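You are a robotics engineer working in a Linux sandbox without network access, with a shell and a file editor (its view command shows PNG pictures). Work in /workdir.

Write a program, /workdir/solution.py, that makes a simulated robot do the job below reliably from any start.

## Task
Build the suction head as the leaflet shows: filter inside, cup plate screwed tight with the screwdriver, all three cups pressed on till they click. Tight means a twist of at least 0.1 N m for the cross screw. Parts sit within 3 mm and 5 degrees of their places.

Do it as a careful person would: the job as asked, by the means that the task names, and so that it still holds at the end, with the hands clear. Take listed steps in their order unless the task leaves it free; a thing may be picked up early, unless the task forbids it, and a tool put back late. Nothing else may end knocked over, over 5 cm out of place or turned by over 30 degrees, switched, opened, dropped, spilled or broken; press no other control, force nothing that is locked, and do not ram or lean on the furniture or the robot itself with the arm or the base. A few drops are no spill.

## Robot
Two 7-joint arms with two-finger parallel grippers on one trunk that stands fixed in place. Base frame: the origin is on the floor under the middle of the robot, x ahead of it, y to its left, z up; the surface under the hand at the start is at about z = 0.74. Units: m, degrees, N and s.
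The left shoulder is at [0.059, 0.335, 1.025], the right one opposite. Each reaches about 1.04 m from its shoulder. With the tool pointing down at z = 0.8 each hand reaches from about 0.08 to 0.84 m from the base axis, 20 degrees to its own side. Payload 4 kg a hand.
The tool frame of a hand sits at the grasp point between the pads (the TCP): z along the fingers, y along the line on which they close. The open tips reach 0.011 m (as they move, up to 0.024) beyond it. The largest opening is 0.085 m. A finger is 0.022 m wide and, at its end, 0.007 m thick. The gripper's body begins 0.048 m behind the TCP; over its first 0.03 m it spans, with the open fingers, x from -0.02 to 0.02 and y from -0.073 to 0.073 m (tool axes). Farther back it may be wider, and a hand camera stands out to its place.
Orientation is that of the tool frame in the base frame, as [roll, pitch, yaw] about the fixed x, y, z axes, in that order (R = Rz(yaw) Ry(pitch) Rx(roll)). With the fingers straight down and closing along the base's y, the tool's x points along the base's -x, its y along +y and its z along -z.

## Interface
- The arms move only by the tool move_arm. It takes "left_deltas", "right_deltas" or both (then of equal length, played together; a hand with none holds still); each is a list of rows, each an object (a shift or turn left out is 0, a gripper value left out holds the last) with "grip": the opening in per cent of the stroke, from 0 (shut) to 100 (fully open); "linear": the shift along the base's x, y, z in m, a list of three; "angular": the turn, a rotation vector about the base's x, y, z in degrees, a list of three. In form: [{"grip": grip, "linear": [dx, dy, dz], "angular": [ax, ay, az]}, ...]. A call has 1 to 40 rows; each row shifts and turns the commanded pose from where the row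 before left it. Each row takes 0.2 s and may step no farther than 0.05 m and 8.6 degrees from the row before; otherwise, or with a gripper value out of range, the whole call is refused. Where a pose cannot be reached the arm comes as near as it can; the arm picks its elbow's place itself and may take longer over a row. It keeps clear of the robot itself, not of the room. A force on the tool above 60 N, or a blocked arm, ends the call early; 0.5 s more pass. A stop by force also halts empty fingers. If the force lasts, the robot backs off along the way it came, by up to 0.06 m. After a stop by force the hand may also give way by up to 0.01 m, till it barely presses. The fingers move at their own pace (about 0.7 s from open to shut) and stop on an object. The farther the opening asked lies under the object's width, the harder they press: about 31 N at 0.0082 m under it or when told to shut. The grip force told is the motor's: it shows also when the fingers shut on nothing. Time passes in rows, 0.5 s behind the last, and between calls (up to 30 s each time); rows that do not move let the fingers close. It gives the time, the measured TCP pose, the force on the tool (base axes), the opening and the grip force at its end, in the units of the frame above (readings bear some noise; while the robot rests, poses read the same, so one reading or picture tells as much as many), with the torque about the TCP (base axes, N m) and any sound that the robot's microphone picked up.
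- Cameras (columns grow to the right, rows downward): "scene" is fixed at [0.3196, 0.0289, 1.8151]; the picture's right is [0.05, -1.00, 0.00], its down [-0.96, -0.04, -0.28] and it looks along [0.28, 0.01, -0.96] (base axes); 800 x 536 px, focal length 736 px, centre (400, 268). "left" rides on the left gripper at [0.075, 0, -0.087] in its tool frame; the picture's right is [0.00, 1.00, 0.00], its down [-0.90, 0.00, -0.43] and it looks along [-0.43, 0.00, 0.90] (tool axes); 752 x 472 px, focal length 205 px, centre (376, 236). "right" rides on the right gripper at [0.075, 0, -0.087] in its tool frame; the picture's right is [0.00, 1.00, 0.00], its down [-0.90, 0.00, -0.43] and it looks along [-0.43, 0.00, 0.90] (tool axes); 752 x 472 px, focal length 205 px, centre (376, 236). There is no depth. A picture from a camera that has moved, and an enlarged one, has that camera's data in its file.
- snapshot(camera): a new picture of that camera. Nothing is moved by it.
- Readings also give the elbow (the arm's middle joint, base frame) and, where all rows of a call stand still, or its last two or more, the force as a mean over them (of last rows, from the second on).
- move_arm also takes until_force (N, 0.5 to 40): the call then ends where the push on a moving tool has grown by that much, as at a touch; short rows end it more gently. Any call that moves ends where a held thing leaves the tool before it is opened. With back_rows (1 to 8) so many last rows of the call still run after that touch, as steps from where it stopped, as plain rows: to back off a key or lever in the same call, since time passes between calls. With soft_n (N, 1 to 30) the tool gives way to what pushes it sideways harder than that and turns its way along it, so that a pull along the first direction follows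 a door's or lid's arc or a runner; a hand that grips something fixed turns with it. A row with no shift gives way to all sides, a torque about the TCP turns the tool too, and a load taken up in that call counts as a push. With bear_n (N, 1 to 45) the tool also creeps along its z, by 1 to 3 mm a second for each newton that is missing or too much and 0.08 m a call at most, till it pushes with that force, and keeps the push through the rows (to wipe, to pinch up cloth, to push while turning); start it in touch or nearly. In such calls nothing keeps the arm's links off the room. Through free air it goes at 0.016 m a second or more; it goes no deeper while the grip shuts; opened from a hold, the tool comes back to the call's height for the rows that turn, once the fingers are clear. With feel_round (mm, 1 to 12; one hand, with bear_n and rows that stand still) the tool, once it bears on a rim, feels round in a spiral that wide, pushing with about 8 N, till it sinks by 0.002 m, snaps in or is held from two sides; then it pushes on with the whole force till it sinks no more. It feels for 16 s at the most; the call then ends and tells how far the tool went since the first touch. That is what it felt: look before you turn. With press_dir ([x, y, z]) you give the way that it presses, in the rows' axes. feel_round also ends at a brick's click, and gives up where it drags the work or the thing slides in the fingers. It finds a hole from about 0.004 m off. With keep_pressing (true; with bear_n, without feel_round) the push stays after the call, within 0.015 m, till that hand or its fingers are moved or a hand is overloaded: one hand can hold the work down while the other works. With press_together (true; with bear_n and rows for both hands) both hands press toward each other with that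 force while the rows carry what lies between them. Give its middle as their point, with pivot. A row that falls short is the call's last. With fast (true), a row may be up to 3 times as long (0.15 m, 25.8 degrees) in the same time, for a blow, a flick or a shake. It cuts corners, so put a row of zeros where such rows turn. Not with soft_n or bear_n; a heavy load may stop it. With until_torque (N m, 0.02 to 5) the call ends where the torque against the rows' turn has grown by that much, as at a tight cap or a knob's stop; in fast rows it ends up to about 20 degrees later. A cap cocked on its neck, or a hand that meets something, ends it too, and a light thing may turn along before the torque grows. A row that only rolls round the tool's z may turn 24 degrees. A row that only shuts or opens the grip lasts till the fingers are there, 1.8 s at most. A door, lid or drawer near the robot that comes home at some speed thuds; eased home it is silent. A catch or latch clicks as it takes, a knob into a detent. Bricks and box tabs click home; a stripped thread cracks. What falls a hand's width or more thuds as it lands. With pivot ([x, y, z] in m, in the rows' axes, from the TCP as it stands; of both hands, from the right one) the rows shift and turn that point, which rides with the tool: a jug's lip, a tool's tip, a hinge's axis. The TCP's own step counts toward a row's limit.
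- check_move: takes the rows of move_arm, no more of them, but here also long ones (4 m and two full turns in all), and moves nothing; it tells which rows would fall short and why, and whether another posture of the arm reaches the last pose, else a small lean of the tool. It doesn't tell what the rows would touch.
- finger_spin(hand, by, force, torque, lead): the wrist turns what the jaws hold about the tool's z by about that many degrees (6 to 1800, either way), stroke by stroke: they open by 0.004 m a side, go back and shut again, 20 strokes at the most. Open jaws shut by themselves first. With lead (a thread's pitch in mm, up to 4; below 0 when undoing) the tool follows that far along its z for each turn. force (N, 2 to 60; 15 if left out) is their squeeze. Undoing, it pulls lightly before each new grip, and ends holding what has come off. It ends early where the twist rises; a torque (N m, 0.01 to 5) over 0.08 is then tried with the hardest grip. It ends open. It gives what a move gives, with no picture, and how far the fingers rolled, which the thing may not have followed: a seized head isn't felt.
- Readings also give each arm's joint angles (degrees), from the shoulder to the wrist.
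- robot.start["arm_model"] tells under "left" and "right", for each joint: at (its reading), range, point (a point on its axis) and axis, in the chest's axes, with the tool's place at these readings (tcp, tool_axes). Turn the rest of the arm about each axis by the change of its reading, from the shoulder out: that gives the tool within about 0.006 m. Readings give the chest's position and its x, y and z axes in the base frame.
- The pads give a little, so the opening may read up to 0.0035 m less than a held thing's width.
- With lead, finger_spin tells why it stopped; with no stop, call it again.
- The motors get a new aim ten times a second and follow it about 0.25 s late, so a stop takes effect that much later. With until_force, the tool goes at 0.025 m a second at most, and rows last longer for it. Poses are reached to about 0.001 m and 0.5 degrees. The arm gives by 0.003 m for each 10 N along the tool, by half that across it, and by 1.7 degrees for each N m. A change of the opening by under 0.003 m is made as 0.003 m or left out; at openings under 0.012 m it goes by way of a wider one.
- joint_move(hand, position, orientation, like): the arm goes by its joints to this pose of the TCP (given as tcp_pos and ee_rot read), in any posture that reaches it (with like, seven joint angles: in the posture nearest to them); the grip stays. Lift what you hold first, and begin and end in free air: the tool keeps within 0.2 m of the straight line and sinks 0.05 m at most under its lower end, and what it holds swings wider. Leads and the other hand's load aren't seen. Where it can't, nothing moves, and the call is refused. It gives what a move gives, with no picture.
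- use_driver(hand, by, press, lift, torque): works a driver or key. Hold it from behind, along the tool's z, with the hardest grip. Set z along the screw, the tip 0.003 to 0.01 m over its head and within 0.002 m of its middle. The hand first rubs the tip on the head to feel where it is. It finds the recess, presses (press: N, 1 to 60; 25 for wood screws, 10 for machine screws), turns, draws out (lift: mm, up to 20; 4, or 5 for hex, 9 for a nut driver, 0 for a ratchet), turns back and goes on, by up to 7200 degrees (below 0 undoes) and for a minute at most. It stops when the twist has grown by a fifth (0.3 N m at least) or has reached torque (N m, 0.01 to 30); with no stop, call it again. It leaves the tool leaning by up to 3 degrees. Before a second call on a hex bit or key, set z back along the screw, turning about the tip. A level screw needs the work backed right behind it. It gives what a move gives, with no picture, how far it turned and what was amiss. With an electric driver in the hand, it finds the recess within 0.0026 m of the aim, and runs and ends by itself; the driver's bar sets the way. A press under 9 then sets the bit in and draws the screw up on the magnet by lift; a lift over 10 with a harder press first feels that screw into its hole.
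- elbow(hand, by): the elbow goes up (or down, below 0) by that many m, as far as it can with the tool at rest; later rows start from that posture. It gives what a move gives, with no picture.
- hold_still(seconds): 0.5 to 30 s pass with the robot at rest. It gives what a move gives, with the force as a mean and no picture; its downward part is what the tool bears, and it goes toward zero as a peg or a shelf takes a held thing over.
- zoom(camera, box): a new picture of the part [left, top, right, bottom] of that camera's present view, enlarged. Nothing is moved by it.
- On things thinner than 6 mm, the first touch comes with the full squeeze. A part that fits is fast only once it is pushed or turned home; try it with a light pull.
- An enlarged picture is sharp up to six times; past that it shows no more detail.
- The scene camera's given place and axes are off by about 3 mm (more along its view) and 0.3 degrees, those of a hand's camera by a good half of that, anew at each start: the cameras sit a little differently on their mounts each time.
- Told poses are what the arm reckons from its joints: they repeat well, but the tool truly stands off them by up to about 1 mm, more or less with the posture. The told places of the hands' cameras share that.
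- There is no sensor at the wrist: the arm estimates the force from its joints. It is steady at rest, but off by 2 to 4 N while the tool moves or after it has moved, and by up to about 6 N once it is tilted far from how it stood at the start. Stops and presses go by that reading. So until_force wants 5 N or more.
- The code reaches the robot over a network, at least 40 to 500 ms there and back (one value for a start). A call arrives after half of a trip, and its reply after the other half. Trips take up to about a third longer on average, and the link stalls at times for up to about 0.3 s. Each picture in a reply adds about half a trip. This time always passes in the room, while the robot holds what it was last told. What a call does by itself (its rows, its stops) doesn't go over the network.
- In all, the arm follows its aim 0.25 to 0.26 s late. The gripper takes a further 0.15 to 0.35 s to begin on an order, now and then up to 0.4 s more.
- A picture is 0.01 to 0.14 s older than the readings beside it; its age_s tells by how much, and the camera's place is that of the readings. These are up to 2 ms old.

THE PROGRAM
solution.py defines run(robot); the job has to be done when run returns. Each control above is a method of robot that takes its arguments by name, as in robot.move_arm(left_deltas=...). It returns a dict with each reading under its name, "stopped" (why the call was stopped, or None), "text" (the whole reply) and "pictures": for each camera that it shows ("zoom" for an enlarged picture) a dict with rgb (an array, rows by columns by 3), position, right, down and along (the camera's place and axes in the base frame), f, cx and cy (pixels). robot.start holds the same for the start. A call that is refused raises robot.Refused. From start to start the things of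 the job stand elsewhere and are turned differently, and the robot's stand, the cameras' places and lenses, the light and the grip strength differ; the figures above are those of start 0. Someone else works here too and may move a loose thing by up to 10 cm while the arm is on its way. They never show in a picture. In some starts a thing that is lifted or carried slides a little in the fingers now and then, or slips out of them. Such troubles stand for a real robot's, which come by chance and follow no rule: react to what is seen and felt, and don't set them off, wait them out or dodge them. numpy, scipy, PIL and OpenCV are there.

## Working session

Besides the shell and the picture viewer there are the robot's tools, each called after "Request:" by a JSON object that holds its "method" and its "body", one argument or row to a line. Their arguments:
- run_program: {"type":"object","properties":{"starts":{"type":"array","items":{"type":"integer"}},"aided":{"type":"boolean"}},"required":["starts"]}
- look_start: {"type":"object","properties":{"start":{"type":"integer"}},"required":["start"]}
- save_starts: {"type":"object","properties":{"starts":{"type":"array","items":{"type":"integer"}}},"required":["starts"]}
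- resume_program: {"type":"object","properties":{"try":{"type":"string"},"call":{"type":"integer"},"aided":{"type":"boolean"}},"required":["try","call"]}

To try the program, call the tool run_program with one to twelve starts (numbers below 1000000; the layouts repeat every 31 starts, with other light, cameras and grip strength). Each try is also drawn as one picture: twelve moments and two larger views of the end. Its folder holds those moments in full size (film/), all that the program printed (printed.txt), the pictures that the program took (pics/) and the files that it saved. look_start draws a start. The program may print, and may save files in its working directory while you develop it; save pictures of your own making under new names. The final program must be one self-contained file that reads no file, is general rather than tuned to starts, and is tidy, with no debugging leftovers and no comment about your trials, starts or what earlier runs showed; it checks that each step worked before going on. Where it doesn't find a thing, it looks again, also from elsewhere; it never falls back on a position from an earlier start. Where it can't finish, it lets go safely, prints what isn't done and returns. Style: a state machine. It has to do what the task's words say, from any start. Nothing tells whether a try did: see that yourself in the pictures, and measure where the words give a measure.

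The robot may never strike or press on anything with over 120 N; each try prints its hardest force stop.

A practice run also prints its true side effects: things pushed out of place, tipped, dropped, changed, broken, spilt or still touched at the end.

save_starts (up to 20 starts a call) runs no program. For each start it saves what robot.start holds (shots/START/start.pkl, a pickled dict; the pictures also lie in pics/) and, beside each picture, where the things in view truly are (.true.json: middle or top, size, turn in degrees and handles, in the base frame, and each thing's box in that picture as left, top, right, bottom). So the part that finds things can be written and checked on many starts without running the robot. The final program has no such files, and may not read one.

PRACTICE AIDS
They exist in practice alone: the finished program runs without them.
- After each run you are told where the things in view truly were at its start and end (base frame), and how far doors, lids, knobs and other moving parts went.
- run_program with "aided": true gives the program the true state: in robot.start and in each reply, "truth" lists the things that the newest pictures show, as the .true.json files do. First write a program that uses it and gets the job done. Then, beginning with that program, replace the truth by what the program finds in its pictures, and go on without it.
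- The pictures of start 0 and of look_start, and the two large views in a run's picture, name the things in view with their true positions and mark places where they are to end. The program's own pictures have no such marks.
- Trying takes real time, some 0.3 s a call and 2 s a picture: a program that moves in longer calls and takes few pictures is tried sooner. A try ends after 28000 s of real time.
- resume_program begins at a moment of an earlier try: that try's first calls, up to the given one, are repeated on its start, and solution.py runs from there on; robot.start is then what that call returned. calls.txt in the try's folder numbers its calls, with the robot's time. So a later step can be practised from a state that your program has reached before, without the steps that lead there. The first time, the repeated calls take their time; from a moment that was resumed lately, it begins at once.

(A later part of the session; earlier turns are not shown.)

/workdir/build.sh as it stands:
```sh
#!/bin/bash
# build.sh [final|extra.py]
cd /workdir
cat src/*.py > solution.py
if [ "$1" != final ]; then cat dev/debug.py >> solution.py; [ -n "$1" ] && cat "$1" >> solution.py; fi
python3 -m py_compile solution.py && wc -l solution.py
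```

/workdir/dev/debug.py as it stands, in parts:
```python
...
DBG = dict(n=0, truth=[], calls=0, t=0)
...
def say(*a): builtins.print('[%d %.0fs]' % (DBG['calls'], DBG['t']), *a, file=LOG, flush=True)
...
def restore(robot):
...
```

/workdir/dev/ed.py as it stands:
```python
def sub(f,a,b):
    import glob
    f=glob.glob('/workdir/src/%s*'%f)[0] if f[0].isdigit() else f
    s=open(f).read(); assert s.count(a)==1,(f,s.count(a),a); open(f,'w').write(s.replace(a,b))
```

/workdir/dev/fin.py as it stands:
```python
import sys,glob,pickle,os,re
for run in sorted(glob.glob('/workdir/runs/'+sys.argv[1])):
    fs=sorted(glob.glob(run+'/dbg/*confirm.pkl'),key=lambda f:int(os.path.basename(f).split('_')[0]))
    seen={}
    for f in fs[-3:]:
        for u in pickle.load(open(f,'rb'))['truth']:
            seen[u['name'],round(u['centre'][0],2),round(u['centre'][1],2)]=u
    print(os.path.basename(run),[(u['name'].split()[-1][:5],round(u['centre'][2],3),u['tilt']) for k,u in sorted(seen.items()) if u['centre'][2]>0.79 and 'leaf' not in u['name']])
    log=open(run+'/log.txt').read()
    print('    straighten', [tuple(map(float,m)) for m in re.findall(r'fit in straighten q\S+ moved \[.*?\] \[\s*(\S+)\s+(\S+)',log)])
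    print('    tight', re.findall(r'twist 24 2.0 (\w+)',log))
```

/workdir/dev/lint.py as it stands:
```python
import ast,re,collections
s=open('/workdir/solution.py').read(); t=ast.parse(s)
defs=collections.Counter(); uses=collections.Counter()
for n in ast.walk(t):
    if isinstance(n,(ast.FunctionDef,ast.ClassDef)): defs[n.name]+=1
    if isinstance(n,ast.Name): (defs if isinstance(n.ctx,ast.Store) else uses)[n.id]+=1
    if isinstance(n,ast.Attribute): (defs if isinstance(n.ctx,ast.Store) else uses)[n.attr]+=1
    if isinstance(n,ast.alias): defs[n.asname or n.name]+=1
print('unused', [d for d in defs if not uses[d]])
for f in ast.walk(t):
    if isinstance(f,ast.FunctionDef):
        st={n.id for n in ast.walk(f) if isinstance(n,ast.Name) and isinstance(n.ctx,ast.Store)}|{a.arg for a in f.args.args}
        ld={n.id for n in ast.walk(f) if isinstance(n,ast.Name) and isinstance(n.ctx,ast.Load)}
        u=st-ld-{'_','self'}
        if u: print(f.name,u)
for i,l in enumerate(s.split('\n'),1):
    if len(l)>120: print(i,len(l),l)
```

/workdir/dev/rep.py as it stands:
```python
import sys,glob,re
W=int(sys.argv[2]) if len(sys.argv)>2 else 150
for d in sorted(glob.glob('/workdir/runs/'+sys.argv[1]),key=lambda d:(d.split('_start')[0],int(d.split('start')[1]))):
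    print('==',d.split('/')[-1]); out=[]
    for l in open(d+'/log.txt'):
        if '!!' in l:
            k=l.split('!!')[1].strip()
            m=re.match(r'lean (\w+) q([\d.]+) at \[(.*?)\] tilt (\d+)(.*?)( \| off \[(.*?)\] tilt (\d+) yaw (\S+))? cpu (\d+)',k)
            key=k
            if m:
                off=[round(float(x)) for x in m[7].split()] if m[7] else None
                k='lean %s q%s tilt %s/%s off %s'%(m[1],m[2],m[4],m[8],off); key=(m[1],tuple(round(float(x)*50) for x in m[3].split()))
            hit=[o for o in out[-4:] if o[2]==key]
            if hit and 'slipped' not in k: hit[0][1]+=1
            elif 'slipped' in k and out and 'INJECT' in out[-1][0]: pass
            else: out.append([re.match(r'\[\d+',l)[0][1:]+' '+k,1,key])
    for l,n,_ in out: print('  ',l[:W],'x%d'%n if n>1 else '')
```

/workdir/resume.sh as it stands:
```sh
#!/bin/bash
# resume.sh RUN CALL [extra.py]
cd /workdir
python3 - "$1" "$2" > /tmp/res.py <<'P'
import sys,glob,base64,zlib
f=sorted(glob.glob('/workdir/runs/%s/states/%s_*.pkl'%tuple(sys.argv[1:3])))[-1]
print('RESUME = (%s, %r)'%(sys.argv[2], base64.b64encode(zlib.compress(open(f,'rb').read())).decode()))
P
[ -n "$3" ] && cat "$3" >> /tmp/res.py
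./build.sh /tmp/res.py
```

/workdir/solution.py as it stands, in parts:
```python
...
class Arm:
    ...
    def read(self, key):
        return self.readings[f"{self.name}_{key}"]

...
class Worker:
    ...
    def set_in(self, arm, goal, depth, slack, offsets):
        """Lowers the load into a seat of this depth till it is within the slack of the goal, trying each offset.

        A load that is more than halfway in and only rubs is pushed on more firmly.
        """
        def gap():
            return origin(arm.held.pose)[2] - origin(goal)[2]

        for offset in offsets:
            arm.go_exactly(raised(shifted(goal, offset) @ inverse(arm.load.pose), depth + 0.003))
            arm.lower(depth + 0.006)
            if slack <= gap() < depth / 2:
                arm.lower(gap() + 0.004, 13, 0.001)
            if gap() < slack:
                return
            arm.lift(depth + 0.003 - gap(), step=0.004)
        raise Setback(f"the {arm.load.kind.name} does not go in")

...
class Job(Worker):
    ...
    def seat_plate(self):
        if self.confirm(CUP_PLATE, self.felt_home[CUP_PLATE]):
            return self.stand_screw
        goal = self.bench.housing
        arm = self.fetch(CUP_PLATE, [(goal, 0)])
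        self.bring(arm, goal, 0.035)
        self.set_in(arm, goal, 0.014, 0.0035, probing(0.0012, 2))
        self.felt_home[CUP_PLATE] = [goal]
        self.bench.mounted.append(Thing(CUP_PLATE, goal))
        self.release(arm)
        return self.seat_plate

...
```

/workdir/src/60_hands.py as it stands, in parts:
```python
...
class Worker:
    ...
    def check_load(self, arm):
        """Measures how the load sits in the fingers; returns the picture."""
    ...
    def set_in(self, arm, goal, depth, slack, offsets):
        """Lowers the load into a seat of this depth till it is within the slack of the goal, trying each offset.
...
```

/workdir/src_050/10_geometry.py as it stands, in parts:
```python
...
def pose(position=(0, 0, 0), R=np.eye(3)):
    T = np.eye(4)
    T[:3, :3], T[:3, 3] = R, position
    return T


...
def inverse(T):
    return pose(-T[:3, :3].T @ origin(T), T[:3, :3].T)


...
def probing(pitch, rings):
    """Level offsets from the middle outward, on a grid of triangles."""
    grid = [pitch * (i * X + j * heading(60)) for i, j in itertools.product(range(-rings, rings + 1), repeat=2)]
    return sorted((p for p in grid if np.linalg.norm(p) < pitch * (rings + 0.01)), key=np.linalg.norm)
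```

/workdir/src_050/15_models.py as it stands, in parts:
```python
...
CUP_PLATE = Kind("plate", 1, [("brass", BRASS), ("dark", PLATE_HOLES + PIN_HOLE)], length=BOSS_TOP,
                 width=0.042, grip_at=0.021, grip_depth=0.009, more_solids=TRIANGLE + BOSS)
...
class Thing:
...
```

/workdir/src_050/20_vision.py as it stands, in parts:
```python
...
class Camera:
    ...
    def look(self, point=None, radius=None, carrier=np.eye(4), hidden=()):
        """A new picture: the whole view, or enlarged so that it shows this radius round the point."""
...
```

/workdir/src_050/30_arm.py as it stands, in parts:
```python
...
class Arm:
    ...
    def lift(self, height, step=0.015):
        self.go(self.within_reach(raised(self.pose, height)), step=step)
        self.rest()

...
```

```bash
cd /workdir; python3 dev/fin.py '062*' | grep -v straighten; python3 dev/rep.py '062*' 130 | grep -v "^ *[0-9]* lean " | grep -v LANDED
```

```text
062_start124 [('filte', 0.81, 0), ('screw', 0.818, 0), ('screw', 0.818, 0), ('plate', 0.83, 0), ('cup', 0.846, 3), ('cup', 0.846, 1), ('cup', 0.846, 1)]
    tight ['True', 'True']
062_start125 [('filte', 0.81, 0), ('screw', 0.818, 0), ('screw', 0.818, 0), ('plate', 0.83, 0), ('cup', 0.846, 2), ('cup', 0.846, 2), ('cup', 0.846, 1)]
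    tight ['True', 'True']
062_start126 [('filte', 0.81, 0), ('screw', 0.818, 0), ('screw', 0.818, 0), ('plate', 0.83, 0), ('cup', 0.846, 1), ('cup', 0.846, 1), ('cup', 0.846, 0)]
    tight ['True', 'True']
062_start127 [('filte', 0.81, 0), ('screw', 0.818, 0), ('screw', 0.818, 0), ('plate', 0.83, 0), ('cup', 0.846, 1), ('cup', 0.846, 1), ('cup', 0.846, 1)]
    tight ['True', 'True']
062_start128 [('filte', 0.81, 0), ('screw', 0.818, 0), ('screw', 0.818, 0), ('plate', 0.83, 0), ('cup', 0.846, 0), ('cup', 0.846, 1), ('cup', 0.846, 0)]
    tight ['True', 'True']
062_start129 [('filte', 0.81, 0), ('screw', 0.818, 0), ('screw', 0.818, 0), ('plate', 0.83, 0), ('cup', 0.846, 1), ('cup', 0.846, 1), ('cup', 0.846, 1)]
    tight ['True', 'True']
062_start132 [('filte', 0.81, 0), ('screw', 0.818, 0), ('screw', 0.818, 0), ('plate', 0.83, 0), ('cup', 0.846, 1), ('cup', 0.846, 1), ('cup', 0.846, 1)]
    tight ['False', 'True', 'True', 'True']
062_start133 [('filte', 0.81, 0), ('screw', 0.818, 0), ('screw', 0.818, 0), ('plate', 0.83, 0), ('cup', 0.846, 2), ('cup', 0.846, 2), ('cup', 0.846, 0)]
    tight ['True', 'True']
062_start134 [('filte', 0.81, 0), ('screw', 0.818, 0), ('screw', 0.818, 0), ('plate', 0.83, 0), ('cup', 0.846, 1), ('cup', 0.847, 3), ('cup', 0.846, 0)]
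    tight ['True', 'True']
062_start136 [('filte', 0.81, 0), ('screw', 0.818, 0), ('screw', 0.818, 0), ('plate', 0.83, 0), ('cup', 0.846, 0), ('cup', 0.846, 1), ('cup', 0.846, 1)]
    tight ['True', 'True']
062_start168 [('filte', 0.81, 0), ('screw', 0.818, 0), ('screw', 0.818, 0), ('plate', 0.83, 0), ('cup', 0.846, 2), ('cup', 0.846, 1), ('cup', 0.846, 1)]
    tight ['True', 'True']
062_start199 [('filte', 0.81, 0), ('screw', 0.818, 0), ('screw', 0.818, 0), ('plate', 0.83, 0), ('cup', 0.846, 1), ('cup', 0.846, 2), ('cup', 0.846, 1)]
    tight ['True', 'True']
== 062_start124
   87 insert_filter: CHAOS set_in filter 
   192 clear_round_housing: CHAOS travel<park<survey<clear_round_housing<_run_code<_run_module_as_main 
   211 seat_plate: CHAOS go_exactly<close_on<take<fetch<seat_plate<_run_code<_run_module_as_mai 
   216 seat_plate: CHAOS travel<park<survey<find<fetch<seat_plate<_run_code<_run_module_as_main 
   252 seat_plate: CHAOS set_in plate 
   281 seat_plate: CHAOS travel<take<fetch<seat_plate<_run_code<_run_module_as_main 
   294 seat_plate: CHAOS go_exactly<close_on<take<fetch<seat_plate<_run_code<_run_module_as_mai 
   295 recover: CHAOS lift<lift_off<recover<_run_code<_run_module_as_main 
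   377 stand_screw: CHAOS travel<park<survey<find<fetch<stand_screw<_run_code<_run_module_as_mai 
   451 stand_screw: CHAOS go_exactly<close_on<take<move_aside<fetch<stand_screw<_run_code<_run_m 
   486 stand_screw: CHAOS lift<lift_off<take<move_aside<fetch<stand_screw<_run_code<_run_module_ 
   547 stand_screw: CHAOS set_in screw 
   898 tighten: CHAOS find_bit screwdriver 
   1033 press_cup: CHAOS set_in cup 
   1226 The suction head is built. 
== 062_start125
   27 get_ready: CHAOS calibrate<get_ready<_run_code<_run_module_as_main 
   274 clear_round_housing: the screw slipped out of the left hand 
   356 seat_plate: CHAOS set_in plate 
   365 recover: CHAOS lift<release<put_down<recover<_run_code<_run_module_as_main 
   383 seat_plate: CHAOS travel<park<travel<hover<survey<find<fetch<seat_plate<_run_code<_run_m 
   683 tighten: CHAOS find_bit screwdriver 
   699 tighten: CHAOS lift<drive<tighten<_run_code<_run_module_as_main 
   722 tighten: CHAOS set_bit<drive<tighten<_run_code<_run_module_as_main 
   792 tighten: CHAOS lift<find_bit<drive<tighten<_run_code<_run_module_as_main 
   1026 press_cup: CHAOS set_in cup 
   1034 recover: CHAOS lift<release<put_down<recover<_run_code<_run_module_as_main 
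   1113 press_cup: CHAOS go_exactly<close_on<take<fetch<press_cup<_run_code<_run_module_as_main 
   1260 The suction head is built. 
== 062_start126
   9 get_ready: CHAOS calibrate<get_ready<_run_code<_run_module_as_main 
   213 insert_filter: CHAOS set_in filter 
   285 insert_filter: CHAOS lift<release<insert_filter<_run_code<_run_module_as_main 
   333 seat_plate: CHAOS go_exactly<set_in<seat_plate<_run_code<_run_module_as_main 
   384 seat_plate: CHAOS set_in plate 
   422 seat_plate: CHAOS go_exactly<close_on<take<fetch<seat_plate<_run_code<_run_module_as_mai 
   495 stand_screw: CHAOS go_exactly<set_in<stand_screw<_run_code<_run_module_as_main 
   628 stand_screw: CHAOS go_exactly<close_on<take<fetch<stand_screw<_run_code<_run_module_as_ma 
   750 take_driver: CHAOS go_exactly<close_on<take<fetch<take_driver<_run_code<_run_module_as_ma 
   751 recover: CHAOS lift<lift_off<recover<_run_code<_run_module_as_main 
   1215 press_cup: CHAOS set_in cup 
   1347 The suction head is built. 
== 062_start127
   144 seat_plate: CHAOS set_in plate 
   236 stand_screw: CHAOS go_exactly<close_on<take<move_aside<fetch<stand_screw<_run_code<_run_m 
   381 stand_screw: CHAOS go_exactly<close_on<take<fetch<stand_screw<_run_code<_run_module_as_ma 
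   451 stand_screw: CHAOS go_exactly<set_in<stand_screw<_run_code<_run_module_as_main 
   470 stand_screw: CHAOS travel<park<survey<find<fetch<stand_screw<_run_code<_run_module_as_mai 
   577 tighten: CHAOS find_bit screwdriver 
   598 tighten: CHAOS lift<find_bit<drive<tighten<_run_code<_run_module_as_main 
   605 tighten: CHAOS set_bit<drive<tighten<_run_code<_run_module_as_main x2
   897 return_driver: CHAOS travel<hand_over<return_driver<_run_code<_run_module_as_main 
   912 return_driver: CHAOS go_exactly<hand_over<return_driver<_run_code<_run_module_as_main 
   988 press_cup: CHAOS set_in cup 
   1148 press_cup: CHAOS go_exactly<set_in<press_cup<_run_code<_run_module_as_main 
   1234 The suction head is built. 
== 062_start128
   190 clear_round_housing: CHAOS go_exactly<close_on<take<move_aside<clear_round_housing<_run_code<_run 
   249 seat_plate: CHAOS set_in plate 
   298 seat_plate: CHAOS travel<bring<seat_plate<_run_code<_run_module_as_main 
   477 take_driver: CHAOS go_exactly<close_on<take<fetch<take_driver<_run_code<_run_module_as_ma x3
   551 take_driver: CHAOS lift<lift_off<take<fetch<take_driver<_run_code<_run_module_as_main x2
   648 take_driver: CHAOS travel<park<survey<find<fetch<take_driver<_run_code<_run_module_as_mai 
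   782 tighten: CHAOS lift<find_bit<drive<tighten<_run_code<_run_module_as_main 
   931 tighten: CHAOS find_bit screwdriver 
   1017 return_driver: CHAOS travel<hand_over<return_driver<_run_code<_run_module_as_main 
   1214 The suction head is built. 
== 062_start129
   80 insert_filter: CHAOS go_exactly<close_on<take<fetch<insert_filter<_run_code<_run_module_as_ x2
   154 insert_filter: CHAOS lift<release<insert_filter<_run_code<_run_module_as_main 
   212 seat_plate: CHAOS go_exactly<close_on<take<fetch<seat_plate<_run_code<_run_module_as_mai x2
   256 seat_plate: CHAOS set_in plate 
   371 stand_screw: CHAOS set_in screw 
   827 tighten: CHAOS travel<find_bit<drive<tighten<_run_code<_run_module_as_main 
   947 press_cup: CHAOS go_exactly<close_on<take<fetch<press_cup<_run_code<_run_module_as_main 
   977 press_cup: CHAOS set_in cup 
   1035 press_cup: CHAOS travel<bring<press_cup<_run_code<_run_module_as_main 
   1039 recover: CHAOS travel<put_down<recover<_run_code<_run_module_as_main 
   1090 press_cup: CHAOS lift<lift_off<take<fetch<press_cup<_run_code<_run_module_as_main 
   1232 The suction head is built. 
== 062_start132
   125 insert_filter: CHAOS travel<hover<confirm<insert_filter<_run_code<_run_module_as_main 
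   135 seat_plate: CHAOS travel<take<fetch<seat_plate<_run_code<_run_module_as_main 
   163 seat_plate: CHAOS go_exactly<close_on<take<fetch<seat_plate<_run_code<_run_module_as_mai 
   192 seat_plate: CHAOS set_in plate 
   290 stand_screw: CHAOS set_in screw 
   422 stand_screw: CHAOS travel<bring<stand_screw<_run_code<_run_module_as_main 
   473 stand_screw: CHAOS go_exactly<close_on<take<fetch<stand_screw<_run_code<_run_module_as_ma 
   536 stand_screw: CHAOS travel<take<fetch<stand_screw<_run_code<_run_module_as_main 
   685 tighten: CHAOS find_bit screwdriver 
   765 tighten: the left hand was stopped: it fell short 
   779 tighten: CHAOS lift<drive<tighten<_run_code<_run_module_as_main x2
   899 tighten: CHAOS travel<find_bit<drive<tighten<_run_code<_run_module_as_main 
   1014 press_cup: CHAOS set_in cup 
   1060 press_cup: CHAOS lift<lift_off<take<fetch<press_cup<_run_code<_run_module_as_main 
   1244 The suction head is built. 
== 062_start133
   128 clear_round_housing: CHAOS lift<lift_off<take<move_aside<clear_round_housing<_run_code<_run_modul 
   167 seat_plate: CHAOS go_exactly<close_on<take<fetch<seat_plate<_run_code<_run_module_as_mai x2
   183 seat_plate: CHAOS travel<park<survey<find<fetch<seat_plate<_run_code<_run_module_as_main 
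   207 seat_plate: CHAOS set_in plate 
   352 stand_screw: CHAOS go_exactly<set_in<stand_screw<_run_code<_run_module_as_main 
   415 stand_screw: CHAOS set_in screw 
   427 stand_screw: CHAOS travel<park<travel<hover<confirm<stand_screw<_run_code<_run_module_as_ 
   613 tighten: CHAOS find_bit screwdriver 
   637 tighten: CHAOS set_bit<drive<tighten<_run_code<_run_module_as_main 
   736 tighten: CHAOS lift<find_bit<find_head<tighten<_run_code<_run_module_as_main 
   825 tighten: CHAOS travel<find_bit<drive<tighten<_run_code<_run_module_as_main 
   906 return_driver: CHAOS travel<park<travel<put_down<return_driver<_run_code<_run_module_as_mai 
   1091 The suction head is built. 
== 062_start134
   98 insert_filter: CHAOS go_exactly<set_in<insert_filter<_run_code<_run_module_as_main 
   210 seat_plate: the plate is not where it was 
   257 seat_plate: CHAOS go_exactly<set_in<seat_plate<_run_code<_run_module_as_main 
   308 seat_plate: CHAOS set_in plate 
   438 stand_screw: CHAOS set_in screw 
   563 stand_screw: CHAOS go_exactly<close_on<take<fetch<stand_screw<_run_code<_run_module_as_ma 
   667 take_driver: CHAOS travel<park<survey<find<fetch<take_driver<_run_code<_run_module_as_mai 
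   754 tighten: CHAOS lift<find_bit<drive<tighten<_run_code<_run_module_as_main 
   828 tighten: CHAOS find_bit screwdriver 
   990 tighten: CHAOS set_bit<drive<tighten<_run_code<_run_module_as_main 
   1139 press_cup: CHAOS travel<bring<press_cup<_run_code<_run_module_as_main 
   1303 The suction head is built. 
== 062_start136
   86 insert_filter: the fingers did not close on the filter 
   113 insert_filter: CHAOS travel<take<fetch<insert_filter<_run_code<_run_module_as_main 
   194 seat_plate: CHAOS set_in plate 
   311 stand_screw: CHAOS travel<hover<confirm<stand_screw<_run_code<_run_module_as_main 
   689 tighten: CHAOS set_bit<drive<tighten<_run_code<_run_module_as_main 
   790 press_cup: CHAOS go_exactly<close_on<take<fetch<press_cup<_run_code<_run_module_as_main 
   822 press_cup: CHAOS go_exactly<set_in<press_cup<_run_code<_run_module_as_main 
   873 press_cup: CHAOS set_in cup 
   1052 The suction head is built. 
== 062_start168
   90 insert_filter: CHAOS go_exactly<set_in<insert_filter<_run_code<_run_module_as_main 
   126 insert_filter: the filter is not where it was 
   157 insert_filter: CHAOS travel<bring<insert_filter<_run_code<_run_module_as_main 
   213 insert_filter: CHAOS set_in filter 
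   220 recover: the filter slipped out of the left hand 
   226 insert_filter: CHAOS travel<park<survey<find<fetch<insert_filter<_run_code<_run_module_as_m 
   428 seat_plate: the plate slipped out of the left hand 
   453 seat_plate: CHAOS travel<take<fetch<seat_plate<_run_code<_run_module_as_main 
   474 seat_plate: CHAOS go_exactly<close_on<take<fetch<seat_plate<_run_code<_run_module_as_mai 
   517 seat_plate: CHAOS set_in plate 
   566 seat_plate: the plate slipped out of the left hand 
   865 tighten: CHAOS find_bit screwdriver 
   1057 return_driver: CHAOS go_exactly<hand_over<return_driver<_run_code<_run_module_as_main 
   1058 recover: CHAOS lift<lift_off<recover<_run_code<_run_module_as_main 
   1130 press_cup: CHAOS set_in cup 
   1184 press_cup: CHAOS go_exactly<set_in<press_cup<_run_code<_run_module_as_main 
   1319 press_cup: CHAOS lift<release<press_cup<_run_code<_run_module_as_main 
   1476 The suction head is built. 
== 062_start199
   9 get_ready: CHAOS calibrate<get_ready<_run_code<_run_module_as_main 
   331 seat_plate: the plate slipped out of the left hand 
   371 seat_plate: CHAOS lift<lift_off<take<fetch<seat_plate<_run_code<_run_module_as_main 
   412 seat_plate: CHAOS go_exactly<close_on<take<fetch<seat_plate<_run_code<_run_module_as_mai 
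   456 seat_plate: CHAOS set_in plate 
   463 recover: the plate slipped out of the left hand 
   486 seat_plate: CHAOS go_exactly<close_on<take<fetch<seat_plate<_run_code<_run_module_as_mai 
   573 stand_screw: CHAOS travel<hover<confirm<stand_screw<_run_code<_run_module_as_main 
   590 stand_screw: CHAOS go_exactly<close_on<take<fetch<stand_screw<_run_code<_run_module_as_ma x2
   808 tighten: CHAOS find_bit screwdriver 
   1277 The suction head is built. 
```

```bash
cd /workdir; grep -h -A3 "set_in" runs/062*/log.txt | grep poke | awk '{print}' | sed 's/.*poke//' | awk -F'[][]' '{n=split($2,a," "); if (a[3]>2.5 && a[3]<7.4) print}' | head; cat > dev/x_plate.py <<'E'

def run(robot):
    job = restore(robot); arm = job.left; goal = job.bench.housing
    T = pose([0.649, 0.1397, 0.8843 - 0.035], arm.pose[:3, :3])
    arm.load = Thing(CUP_PLATE, inverse(T) @ goal)
    job.check_load(arm)
    for offset in probing(0.0012, 2):
        say('offset', (offset * 1000).round(1))
        try: job.set_in(arm, goal, 0.014, 0.0035, [offset]); ok = True
        except Setback: ok = False
        if ok:
            arm.look(); say('   in', [(u['centre'], u['tilt'], u['yaw']) for u in DBG['truth'] if u['name'] == 'cup plate'])
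            arm.lift(0.017, step=0.004)
E
./resume.sh 053_start106 206 dev/x_plate.py
```

```text
 True [0.3 0.7 6.7] [-2.5, 0.3, -1.6]
 True [-0.2 -0.4  5.9] [-1.6, -0.2, -0.1]
 True [-0.3 -0.5  6.7] [-2.4, 0.6, 0.3]
 True [-0.4 -0.2  7. ] [0.1, 0.1, -1.5]
 True [-1.3 -0.8  5.3] [-1.3, 1.4, -1.0]
 True [-1.  -0.5  5.4] [-1.2, 1.1, -0.9]
 True [-0.3 -0.3  5.8] [-1.3, 1.0, 0.8]
 True [0.9 0.3 7.2] [-0.1, -0.4, 0.8]
 True [0.8 0.2 6.8] [1.3, -0.2, 1.7]
 True [ 0.1 -0.3  2.6] [-3.1, -1.3, -1.5]
2317 solution.py
```

Request:
{"method": "resume_program", "body": {
  "try": "052_start106",
  "call": 269,
  "aided": true
}}

```text
start 106: the program ran to its end; ended at 677 s after 178 calls; force stops 0; side effects: sh plate is still touched; picture: runs/063_start106/film.png
truly, at the start (base frame, m): air filter middle [0.538, 0.141, 0.759], turned 57.0 degrees; cup plate middle [0.727, 0.461, 0.755], turned -16.0 degrees; cross screw middle [0.742, 0.052, 0.744], turned -111.0 degrees; cross screw middle [0.627, 0.015, 0.744], turned 96.0 degrees; suction cup middle [0.702, 0.233, 0.758], turned 125.0 degrees; suction cup middle [0.76, 0.098, 0.758], turned -95.0 degrees; suction cup middle [0.664, -0.082, 0.77], turned -144.0 degrees; cross screwdriver middle [0.518, -0.1, 0.755], turned -87.0 degrees
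truly, at the end (base frame, m): cup plate middle [0.637, 0.142, 0.845], turned -95.0 degrees; cross screw middle [0.426, 0.086, 0.744], turned 26.0 degrees; cross screw middle [0.627, 0.015, 0.744], turned 96.0 degrees; suction cup middle [0.433, 0.199, 0.758], turned 66.0 degrees; suction cup middle [0.372, -0.04, 0.758], turned 123.0 degrees; suction cup middle [0.664, -0.082, 0.77], turned -144.0 degrees; leaflet middle [0.938, 0.159, 0.873], turned -89.0 degrees; cross screwdriver middle [0.518, -0.1, 0.755], turned -87.0 degrees
```

```bash
cd /workdir; grep -v "set_in" runs/063_start106/log.txt | cut -c1-170
```

```text
[211 422s]   load plate q0.55 at [0.6345 0.1401 0.8655] tilt 1 yaw -91.0 | off [0.5 1.1 0.5] tilt 0 yaw -90.0 moved [ 0.7 -0.5 -0.8] [ 0.5 -0.9  0.6] open 0.042
[211 422s] offset [0. 0. 0.]
[217 431s]    poke True [ 0.3 -0.2  0.7] [-1.8, -2.2, -3.0]
[219 432s]    in [([0.635, 0.14, 0.83], 0, -89.0)]
[221 436s] offset [-1.2  0.   0. ]
[227 444s]    poke True [ 0.  -0.5  0.8] [2.5, -1.4, -3.0]
[229 445s]    in [([0.635, 0.14, 0.83], 0, -90.0)]
[231 449s] offset [-0.6  1.   0. ]
[237 458s]    poke True [0.1 0.4 0.6] [-0.2, -1.6, -0.7]
[239 459s]    in [([0.635, 0.141, 0.83], 0, -90.0)]
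[241 462s] offset [-0.6 -1.   0. ]
[247 471s]    poke True [-0.1  0.   0.7] [3.5, 0.9, -2.2]
[249 472s]    in [([0.635, 0.14, 0.83], 0, -90.0)]
[251 475s] offset [0.6 1.  0. ]
[257 484s]    poke True [0.4 0.6 0.6] [-1.5, -1.1, -1.9]
[259 485s]    in [([0.635, 0.141, 0.83], 0, -90.0)]
[261 488s] offset [ 0.6 -1.   0. ]
[264 493s]    poke True [-0.4 -0.9  6.2] [-0.2, -0.4, -4.0]
[265 496s]    poke True [-0.5 -0.7  4.9] [-2.5, -0.4, -3.2]
[267 499s] offset [1.2 0.  0. ]
[273 508s]    poke True [ 0.7 -0.2  5.6] [0.1, 0.6, -3.4]
[274 510s]    poke True [ 0.7 -0.2  5.6] [0.4, 0.6, -3.7]
[276 513s] offset [-1.8  1.   0. ]
[282 521s]    poke True [-0.7  0.6  3.9] [0.7, 0.0, -4.4]
[283 524s]    poke False [-0.1  0.8  0.5] [3.8, -0.6, 0.8]
[285 525s]    in [([0.635, 0.141, 0.83], 0, -91.0)]
[287 528s] offset [-1.8 -1.  -0. ]
[293 537s]    poke True [-1.2 -0.3  4.7] [1.3, 0.2, -2.4]
[294 539s]    poke False [-0.1  0.1  0.2] [3.5, 2.6, 1.8]
[296 541s]    in [([0.635, 0.14, 0.83], 0, -91.0)]
[299 545s] offset [0.  2.1 0. ]
[305 554s]    poke True [-0.1  1.4  0.1] [0.4, -1.9, -1.7]
[307 555s]    in [([0.635, 0.142, 0.83], 0, -92.0)]
[309 558s] offset [-0.  -2.1  0. ]
[315 567s]    poke True [-0.2 -1.9  5.9] [-0.4, -0.9, -2.1]
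[316 569s]    poke True [-0.3 -1.7  5.8] [-0.6, -0.2, -1.8]
[318 572s] offset [1.8 1.  0. ]
[324 580s]    poke True [0.6 1.2 6.8] [-1.7, -0.4, -0.8]
[325 583s]    poke True [0.4 0.7 5.6] [-2.8, 0.3, 0.4]
[327 586s] offset [ 1.8 -1.   0. ]
[330 591s]    poke True [ 1.1 -1.1  6.2] [-1.9, -1.5, -1.3]
[331 594s]    poke True [ 0.9 -1.   5.8] [-2.4, -1.2, -0.8]
[333 597s] offset [-2.4  0.   0. ]
[339 605s]    poke True [-2.4 -0.2  5.6] [2.6, -1.8, -1.2]
[340 608s]    poke True [-2.5 -0.3  5.6] [1.9, -1.5, -1.1]
[342 610s] offset [-1.2  2.1  0. ]
[345 615s]    poke True [-1.3  1.4  4.7] [0.5, -1.9, -1.6]
[346 618s]    poke True [-1.1  1.6  4.5] [0.0, -1.2, -1.4]
[348 621s] offset [-1.2 -2.1  0. ]
[354 629s]    poke True [-0.6 -2.1  6. ] [0.5, 1.0, -0.5]
[355 632s]    poke True [-0.6 -2.   5.5] [0.3, 2.0, -0.6]
[357 635s] offset [1.2 2.1 0. ]
[363 643s]    poke True [0.7 1.6 6.5] [0.7, -1.8, -4.2]
[364 646s]    poke True [0.4 0.8 5.6] [-2.6, -1.6, -2.4]
[366 649s] offset [ 1.2 -2.1  0. ]
[372 657s]    poke True [ 0.9 -1.5  5.6] [-1.7, -1.0, -3.6]
[373 660s]    poke True [ 0.9 -1.5  5.4] [-1.3, -1.2, -2.4]
[375 662s] offset [2.4 0.  0. ]
[381 670s]    poke True [ 0.8 -0.1  6.2] [-1.1, -2.1, -1.3]
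[382 674s]    poke True [ 0.9 -0.2  5.7] [-2.1, -2.4, -1.4]
```

```bash
cd /workdir; cat > /tmp/e.py <<'E'
exec(open('/workdir/dev/ed.py').read())
sub('60','A load that is more than halfway in and only rubs is pushed on more firmly.','A load that stops more than halfway in may only be rubbing, so it is pushed once more, more firmly.')
sub('70','0.014, 0.0035, probing','0.014, 0.003, probing')
E
python3 /tmp/e.py; ./build.sh final; python3 dev/lint.py; grep -nE "truth|open\(|pickle|import |debug|start[0-9 ]" solution.py | cut -c1-140; mkdir -p src_064; cp src/* src_064/; cp solution.py src_064/solution_final.txt; md5sum solution.py
```

```text
2106 solution.py
unused ['_']
7:import functools
8:import itertools
9:from collections import Counter
10:from contextlib import suppress
11:from dataclasses import dataclass, field, replace
13:import cv2
14:import numpy as np
15:from scipy.spatial.transform import Rotation
586:    """The shares of a way of so many steps, row by row, with a gentle start and end."""
6d724606e9d2213b466a2ae2275b9ef9  solution.py
```

Request:
{"method": "run_program", "body": {
  "starts": [21,22,23,24,25,26,27,28,29,30]
}}

```text
start 21: the program ran to its end; ended at 2041 s after 983 calls; force stops 0; side effects: none; picture: runs/064_start21/film.png
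truly, at the start (base frame, m): air filter middle [0.686, 0.218, 0.759], turned 96.0 degrees; cup plate middle [0.566, 0.358, 0.755], turned 101.0 degrees; cross screw middle [0.618, 0.213, 0.744], turned -117.0 degrees; cross screw middle [0.535, 0.059, 0.744], turned -102.0 degrees; suction cup middle [0.801, 0.058, 0.758], turned 125.0 degrees; suction cup middle [0.668, 0.014, 0.758], turned -122.0 degrees; suction cup middle [0.756, -0.155, 0.758], turned -16.0 degrees; cross screwdriver middle [0.429, -0.081, 0.755], turned -63.0 degrees
truly, at the end (base frame, m): air filter middle [0.65, 0.09, 0.81], turned -173.0 degrees; cup plate middle [0.635, 0.09, 0.83], turned -90.0 degrees; cross screw middle [0.65, 0.055, 0.818], turned -70.0 degrees; cross screw middle [0.65, 0.125, 0.818], turned 128.0 degrees; suction cup middle [0.679, 0.04, 0.846], turned 44.0 degrees; suction cup middle [0.679, 0.141, 0.846], turned -109.0 degrees; suction cup middle [0.593, 0.091, 0.846], turned -17.0 degrees
seat_plate: the plate is not where it was
A cup may not stand quite straight.
The suction head is built.

start 22: the program ran to its end; ended at 1598 s after 847 calls; force stops 0; side effects: none; picture: runs/064_start22/film.png
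truly, at the start (base frame, m): air filter middle [0.352, 0.1, 0.759], turned 136.0 degrees; cup plate middle [0.64, 0.259, 0.755], turned -171.0 degrees; cross screw middle [0.727, 0.006, 0.744], turned 98.0 degrees; cross screw middle [0.661, 0.126, 0.744], turned -88.0 degrees; suction cup middle [0.597, 0.112, 0.758], turned 156.0 degrees; suction cup middle [0.516, 0.024, 0.758], turned 109.0 degrees; suction cup middle [0.703, -0.062, 0.758], turned 49.0 degrees; cross screwdriver middle [0.465, -0.274, 0.755], turned -55.0 degrees
truly, at the end (base frame, m): air filter middle [0.6, -0.01, 0.81], turned 80.0 degrees; cup plate middle [0.585, -0.01, 0.83], turned -90.0 degrees; cross screw middle [0.6, -0.045, 0.818], turned -104.0 degrees; cross screw middle [0.6, 0.025, 0.818], turned 95.0 degrees; suction cup middle [0.63, 0.04, 0.846], turned -123.0 degrees; suction cup middle [0.542, -0.01, 0.846], turned 63.0 degrees; suction cup middle [0.629, -0.06, 0.846], turned -132.0 degrees; cross screwdriver middle [0.466, -0.276, 0.755], turned -55.0 degrees
The suction head is built.

start 23: the program ran to its end; ended at 1766 s after 938 calls; force stops 0; side effects: none; picture: runs/064_start23/film.png
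truly, at the start (base frame, m): air filter middle [0.713, 0.194, 0.759], turned 167.0 degrees; cup plate middle [0.602, 0.384, 0.755], turned 143.0 degrees; cross screw middle [0.681, 0.113, 0.744], turned 77.0 degrees; cross screw middle [0.662, 0.229, 0.75], turned 1.0 degrees; suction cup middle [0.709, 0.043, 0.758], turned -26.0 degrees; suction cup middle [0.57, 0.083, 0.758], turned -79.0 degrees; suction cup middle [0.739, -0.146, 0.758], turned 28.0 degrees; cross screwdriver middle [0.422, 0.058, 0.755], turned -117.0 degrees; leaflet middle [0.863, 0.172, 0.873], turned -92.0 degrees
truly, at the end (base frame, m): air filter middle [0.6, 0.19, 0.81], turned -154.0 degrees; cup plate middle [0.585, 0.191, 0.83], turned -91.0 degrees; cross screw middle [0.6, 0.225, 0.818], turned 106.0 degrees; cross screw middle [0.6, 0.155, 0.818], turned 5.0 degrees; suction cup middle [0.629, 0.139, 0.846], turned 133.0 degrees; suction cup middle [0.63, 0.24, 0.846], turned -32.0 degrees; suction cup middle [0.542, 0.191, 0.846], turned -21.0 degrees; short divider middle [0.515, -0.885, 0.769], turned -90.0 degrees
tighten: the left hand was stopped: it fell short
press_cup: the right hand has no clear way
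The suction head is built.

start 24: the program ran to its end; ended at 1539 s after 808 calls; force stops 0; side effects: none; picture: runs/064_start24/film.png
truly, at the start (base frame, m): air filter middle [0.436, 0.047, 0.759], turned 6.0 degrees; cup plate middle [0.58, 0.341, 0.755], turned 161.0 degrees; cross screw middle [0.538, -0.179, 0.744], turned -11.0 degrees; cross screw middle [0.714, -0.32, 0.744], turned -83.0 degrees; suction cup middle [0.628, 0.197, 0.758], turned -58.0 degrees; suction cup middle [0.657, -0.046, 0.758], turned -38.0 degrees; suction cup middle [0.734, -0.042, 0.758], turned -165.0 degrees; cross screwdriver middle [0.421, -0.107, 0.755], turned -84.0 degrees; leaflet middle [0.879, -0.062, 0.873], turned -88.0 degrees
truly, at the end (base frame, m): air filter middle [0.6, 0.04, 0.81], turned -81.0 degrees; cup plate middle [0.585, 0.04, 0.83], turned -90.0 degrees; cross screw middle [0.6, 0.075, 0.818], turned 79.0 degrees; cross screw middle [0.6, 0.005, 0.818], turned -92.0 degrees; suction cup middle [0.629, 0.09, 0.846], turned 12.0 degrees; suction cup middle [0.629, -0.01, 0.846], turned 138.0 degrees; suction cup middle [0.542, 0.04, 0.846], turned 101.0 degrees
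The suction head is built.

start 25: the program ran to its end; ended at 4147 s after 1989 calls; force stops 0; side effects: none; picture: runs/064_start25/film.png
truly, at the start (base frame, m): air filter middle [0.709, 0.221, 0.759], turned 21.0 degrees; cup plate middle [0.484, 0.46, 0.755], turned 155.0 degrees; cross screw middle [0.785, -0.163, 0.744], turned 78.0 degrees; cross screw middle [0.531, 0.065, 0.744], turned 107.0 degrees; suction cup middle [0.606, -0.127, 0.758], turned 47.0 degrees; suction cup middle [0.728, -0.04, 0.758], turned -56.0 degrees; suction cup middle [0.687, 0.139, 0.758], turned -71.0 degrees; cross screwdriver middle [0.502, -0.083, 0.755], turned -82.0 degrees
truly, at the end (base frame, m): cup plate middle [0.585, 0.19, 0.83], turned -90.0 degrees; cross screw middle [0.6, 0.155, 0.818], turned -129.0 degrees; cross screw middle [0.6, 0.225, 0.818], turned 109.0 degrees; suction cup middle [0.542, 0.19, 0.846], turned -21.0 degrees; suction cup middle [0.628, 0.14, 0.846], turned -66.0 degrees; suction cup middle [0.687, 0.139, 0.758], turned -71.0 degrees; short divider middle [0.515, -0.885, 0.769], turned -90.0 degrees
press_cup: there is no way to take the cup
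press_cup: there is no way to take the cup
press_cup: there is no way to take the cup
press_cup: there is no way to take the cup
press_cup: there is no way to take the cup
press_cup: there is no way to take the cup
press_cup: there is no way to take the cup
press_cup: there is no way to take the cup
press_cup: there is no way to take the cup
press_cup: there is no way to take the cup
press_cup: there is no way to take the cup
press_cup: there is no way to take the cup
press_cup: there is no way to take the cup
press_cup: there is no way to take the cup
press_cup: there is no way to take the cup
press_cup: there is no way to take the cup
press_cup: there is no way to take the cup
press_cup: there is no way to take the cup
press_cup: there is no way to take the cup
press_cup: there is no way to take the cup
press_cup: there is no way to take the cup
press_cup: there is no way to take the cup
Not done: 1 x cup not in place.

start 26: the program ran to its end; ended at 3030 s after 1477 calls; force stops 0; side effects: none; picture: runs/064_start26/film.png
truly, at the start (base frame, m): air filter middle [0.597, 0.034, 0.759], turned 38.0 degrees; cup plate middle [0.648, 0.413, 0.755], turned -63.0 degrees; cross screw middle [0.722, 0.089, 0.744], turned -31.0 degrees; cross screw middle [0.793, -0.078, 0.744], turned 8.0 degrees; suction cup middle [0.686, 0.082, 0.758], turned 65.0 degrees; suction cup middle [0.524, 0.06, 0.758], turned -21.0 degrees; suction cup middle [0.722, -0.209, 0.758], turned 117.0 degrees; cross screwdriver middle [0.526, -0.112, 0.755], turned -74.0 degrees
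truly, at the end (base frame, m): air filter middle [0.6, 0.14, 0.81], turned 128.0 degrees; cup plate middle [0.585, 0.14, 0.83], turned -90.0 degrees; cross screw middle [0.6, 0.175, 0.818], turned 75.0 degrees; cross screw middle [0.6, 0.105, 0.818], turned -120.0 degrees; suction cup middle [0.686, 0.082, 0.758], turned 65.0 degrees; suction cup middle [0.629, 0.19, 0.847], turned 99.0 degrees; suction cup middle [0.542, 0.14, 0.846], turned 55.0 degrees
press_cup: there is no way to take the cup
press_cup: there is no way to take the cup
press_cup: there is no way to take the cup
press_cup: there is no way to take the cup
press_cup: there is no way to take the cup
press_cup: there is no way to take the cup
press_cup: there is no way to take the cup
press_cup: there is no way to take the cup
press_cup: there is no way to take the cup
press_cup: there is no way to take the cup
press_cup: there is no way to take the cup
press_cup: there is no way to take the cup
press_cup: there is no way to take the cup
press_cup: there is no way to take the cup
press_cup: there is no way to take the cup
press_cup: there is no way to take the cup
press_cup: there is no way to take the cup
press_cup: there is no way to take the cup
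press_cup: there is no way to take the cup
press_cup: there is no way to take the cup
press_cup: there is no way to take the cup
press_cup: there is no way to take the cup
Not done: 1 x cup not in place.

start 27: the program ran to its end; ended at 1669 s after 939 calls; force stops 0; side effects: none; picture: runs/064_start27/film.png
truly, at the start (base frame, m): air filter middle [0.596, 0.058, 0.759], turned -175.0 degrees; cup plate middle [0.693, 0.472, 0.755], turned -104.0 degrees; cross screw middle [0.791, -0.158, 0.744], turned -74.0 degrees; cross screw middle [0.497, 0.136, 0.744], turned -80.0 degrees; suction cup middle [0.683, -0.086, 0.77], turned 0.0 degrees; suction cup middle [0.597, -0.119, 0.758], turned 2.0 degrees; suction cup middle [0.719, -0.165, 0.758], turned 144.0 degrees; cross screwdriver middle [0.426, 0.054, 0.755], turned -78.0 degrees; leaflet middle [0.871, 0.131, 0.873], turned -97.0 degrees
truly, at the end (base frame, m): air filter middle [0.6, 0.19, 0.81], turned -49.0 degrees; cup plate middle [0.585, 0.19, 0.83], turned -90.0 degrees; cross screw middle [0.6, 0.155, 0.818], turned -137.0 degrees; cross screw middle [0.6, 0.225, 0.818], turned 119.0 degrees; suction cup middle [0.542, 0.191, 0.846], turned -76.0 degrees; suction cup middle [0.629, 0.24, 0.846], turned 90.0 degrees; suction cup middle [0.628, 0.14, 0.846], turned 79.0 degrees; short divider middle [0.515, -0.885, 0.769], turned -90.0 degrees
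press_cup: the right hand has no clear way
The suction head is built.

start 28: the program ran to its end; ended at 1570 s after 852 calls; force stops 0; side effects: none; picture: runs/064_start28/film.png
truly, at the start (base frame, m): air filter middle [0.467, 0.109, 0.759], turned -25.0 degrees; cup plate middle [0.669, 0.328, 0.755], turned -152.0 degrees; cross screw middle [0.757, 0.073, 0.744], turned -17.0 degrees; cross screw middle [0.627, 0.203, 0.744], turned -20.0 degrees; suction cup middle [0.576, 0.181, 0.758], turned -96.0 degrees; suction cup middle [0.709, -0.235, 0.758], turned 115.0 degrees; suction cup middle [0.605, -0.237, 0.758], turned -174.0 degrees; cross screwdriver middle [0.473, -0.147, 0.755], turned -89.0 degrees
truly, at the end (base frame, m): air filter middle [0.6, 0.09, 0.81], turned -70.0 degrees; cup plate middle [0.585, 0.09, 0.83], turned -90.0 degrees; cross screw middle [0.6, 0.125, 0.818], turned 77.0 degrees; cross screw middle [0.6, 0.055, 0.818], turned -114.0 degrees; suction cup middle [0.629, 0.141, 0.846], turned 54.0 degrees; suction cup middle [0.629, 0.04, 0.847], turned 57.0 degrees; suction cup middle [0.542, 0.09, 0.847], turned 159.0 degrees
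The suction head is built.

start 29: the program ran to its end; ended at 2156 s after 1135 calls; force stops 0; side effects: none; picture: runs/064_start29/film.png
truly, at the start (base frame, m): air filter middle [0.743, 0.259, 0.759], turned -129.0 degrees; cup plate middle [0.516, 0.25, 0.755], turned 119.0 degrees; cross screw middle [0.792, 0.303, 0.744], turned -22.0 degrees; cross screw middle [0.791, 0.023, 0.744], turned 75.0 degrees; suction cup middle [0.618, 0.102, 0.758], turned -135.0 degrees; suction cup middle [0.811, 0.104, 0.758], turned 90.0 degrees; suction cup middle [0.718, -0.158, 0.758], turned 105.0 degrees; cross screwdriver middle [0.544, 0.03, 0.755], turned -71.0 degrees
truly, at the end (base frame, m): air filter middle [0.65, 0.19, 0.81], turned 134.0 degrees; cup plate middle [0.635, 0.189, 0.83], turned -89.0 degrees; cross screw middle [0.65, 0.155, 0.818], turned -95.0 degrees; cross screw middle [0.65, 0.225, 0.818], turned 109.0 degrees; suction cup middle [0.681, 0.139, 0.846], turned -59.0 degrees; suction cup middle [0.679, 0.24, 0.846], turned -4.0 degrees; suction cup middle [0.592, 0.188, 0.846], turned 57.0 degrees; short divider middle [0.515, -0.885, 0.769], turned -90.0 degrees
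insert_filter: the fingers did not close on the filter
stand_screw: the screw does not go in
A cup may not stand quite straight.
The suction head is built.

start 30: the program ran to its end; ended at 2181 s after 1151 calls; force stops 0; side effects: none; picture: runs/064_start30/film.png
truly, at the start (base frame, m): air filter middle [0.605, -0.12, 0.759], turned 123.0 degrees; cup plate middle [0.633, 0.289, 0.755], turned -145.0 degrees; cross screw middle [0.717, -0.363, 0.744], turned -36.0 degrees; cross screw middle [0.532, -0.124, 0.744], turned 100.0 degrees; suction cup middle [0.685, 0.057, 0.758], turned -62.0 degrees; suction cup middle [0.754, -0.068, 0.758], turned 69.0 degrees; suction cup middle [0.714, -0.155, 0.758], turned 67.0 degrees; cross screwdriver middle [0.46, -0.177, 0.755], turned -96.0 degrees
truly, at the end (base frame, m): air filter middle [0.6, -0.01, 0.81], turned -69.0 degrees; cup plate middle [0.585, -0.01, 0.83], turned -90.0 degrees; cross screw middle [0.6, -0.045, 0.818], turned 82.0 degrees; cross screw middle [0.6, 0.025, 0.818], turned 60.0 degrees; suction cup middle [0.629, -0.06, 0.846], turned -103.0 degrees; suction cup middle [0.629, 0.04, 0.846], turned -19.0 degrees; suction cup middle [0.542, -0.01, 0.846], turned -1.0 degrees
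insert_filter: the filter slipped out of the right hand
insert_filter: the fingers did not close on the filter
stand_screw: the screw slipped out of the right hand
take_driver: the screwdriver is not where it was
take_driver: the screwdriver is not where it was
The suction head is built.
```

```bash
cd /workdir; ls runs/064_start25 runs/064_start25/film; ls runs/064_start25/pics | wc -l; md5sum solution.py; ls dev | tr '\n' ' '
```

```text
runs/064_start25:
calls.txt
film
film.png
pics
printed.txt
solution.py

runs/064_start25/film:
00_0s.png
01_1652s.png
02_2341s.png
03_2917s.png
04_3140s.png
05_3365s.png
06_3479s.png
07_3591s.png
08_3704s.png
09_3930s.png
10_4045s.png
11_4147s.png
872
6d724606e9d2213b466a2ae2275b9ef9  solution.py
__pycache__ an.py b1.py b2.py base.py c1.py c2.py chaos.py collect.py d1.py d2.py d3.py d4.py d5.py d6.py d7.py debug.py ed.py fin.py h1.py inject.py lib.py lint.py m1.py m2.py m3.py m4.py m5.py m6.py m6b.py peek.py rep.py s1.py sheet.py slips.py x_plate.py x_top.py 
```

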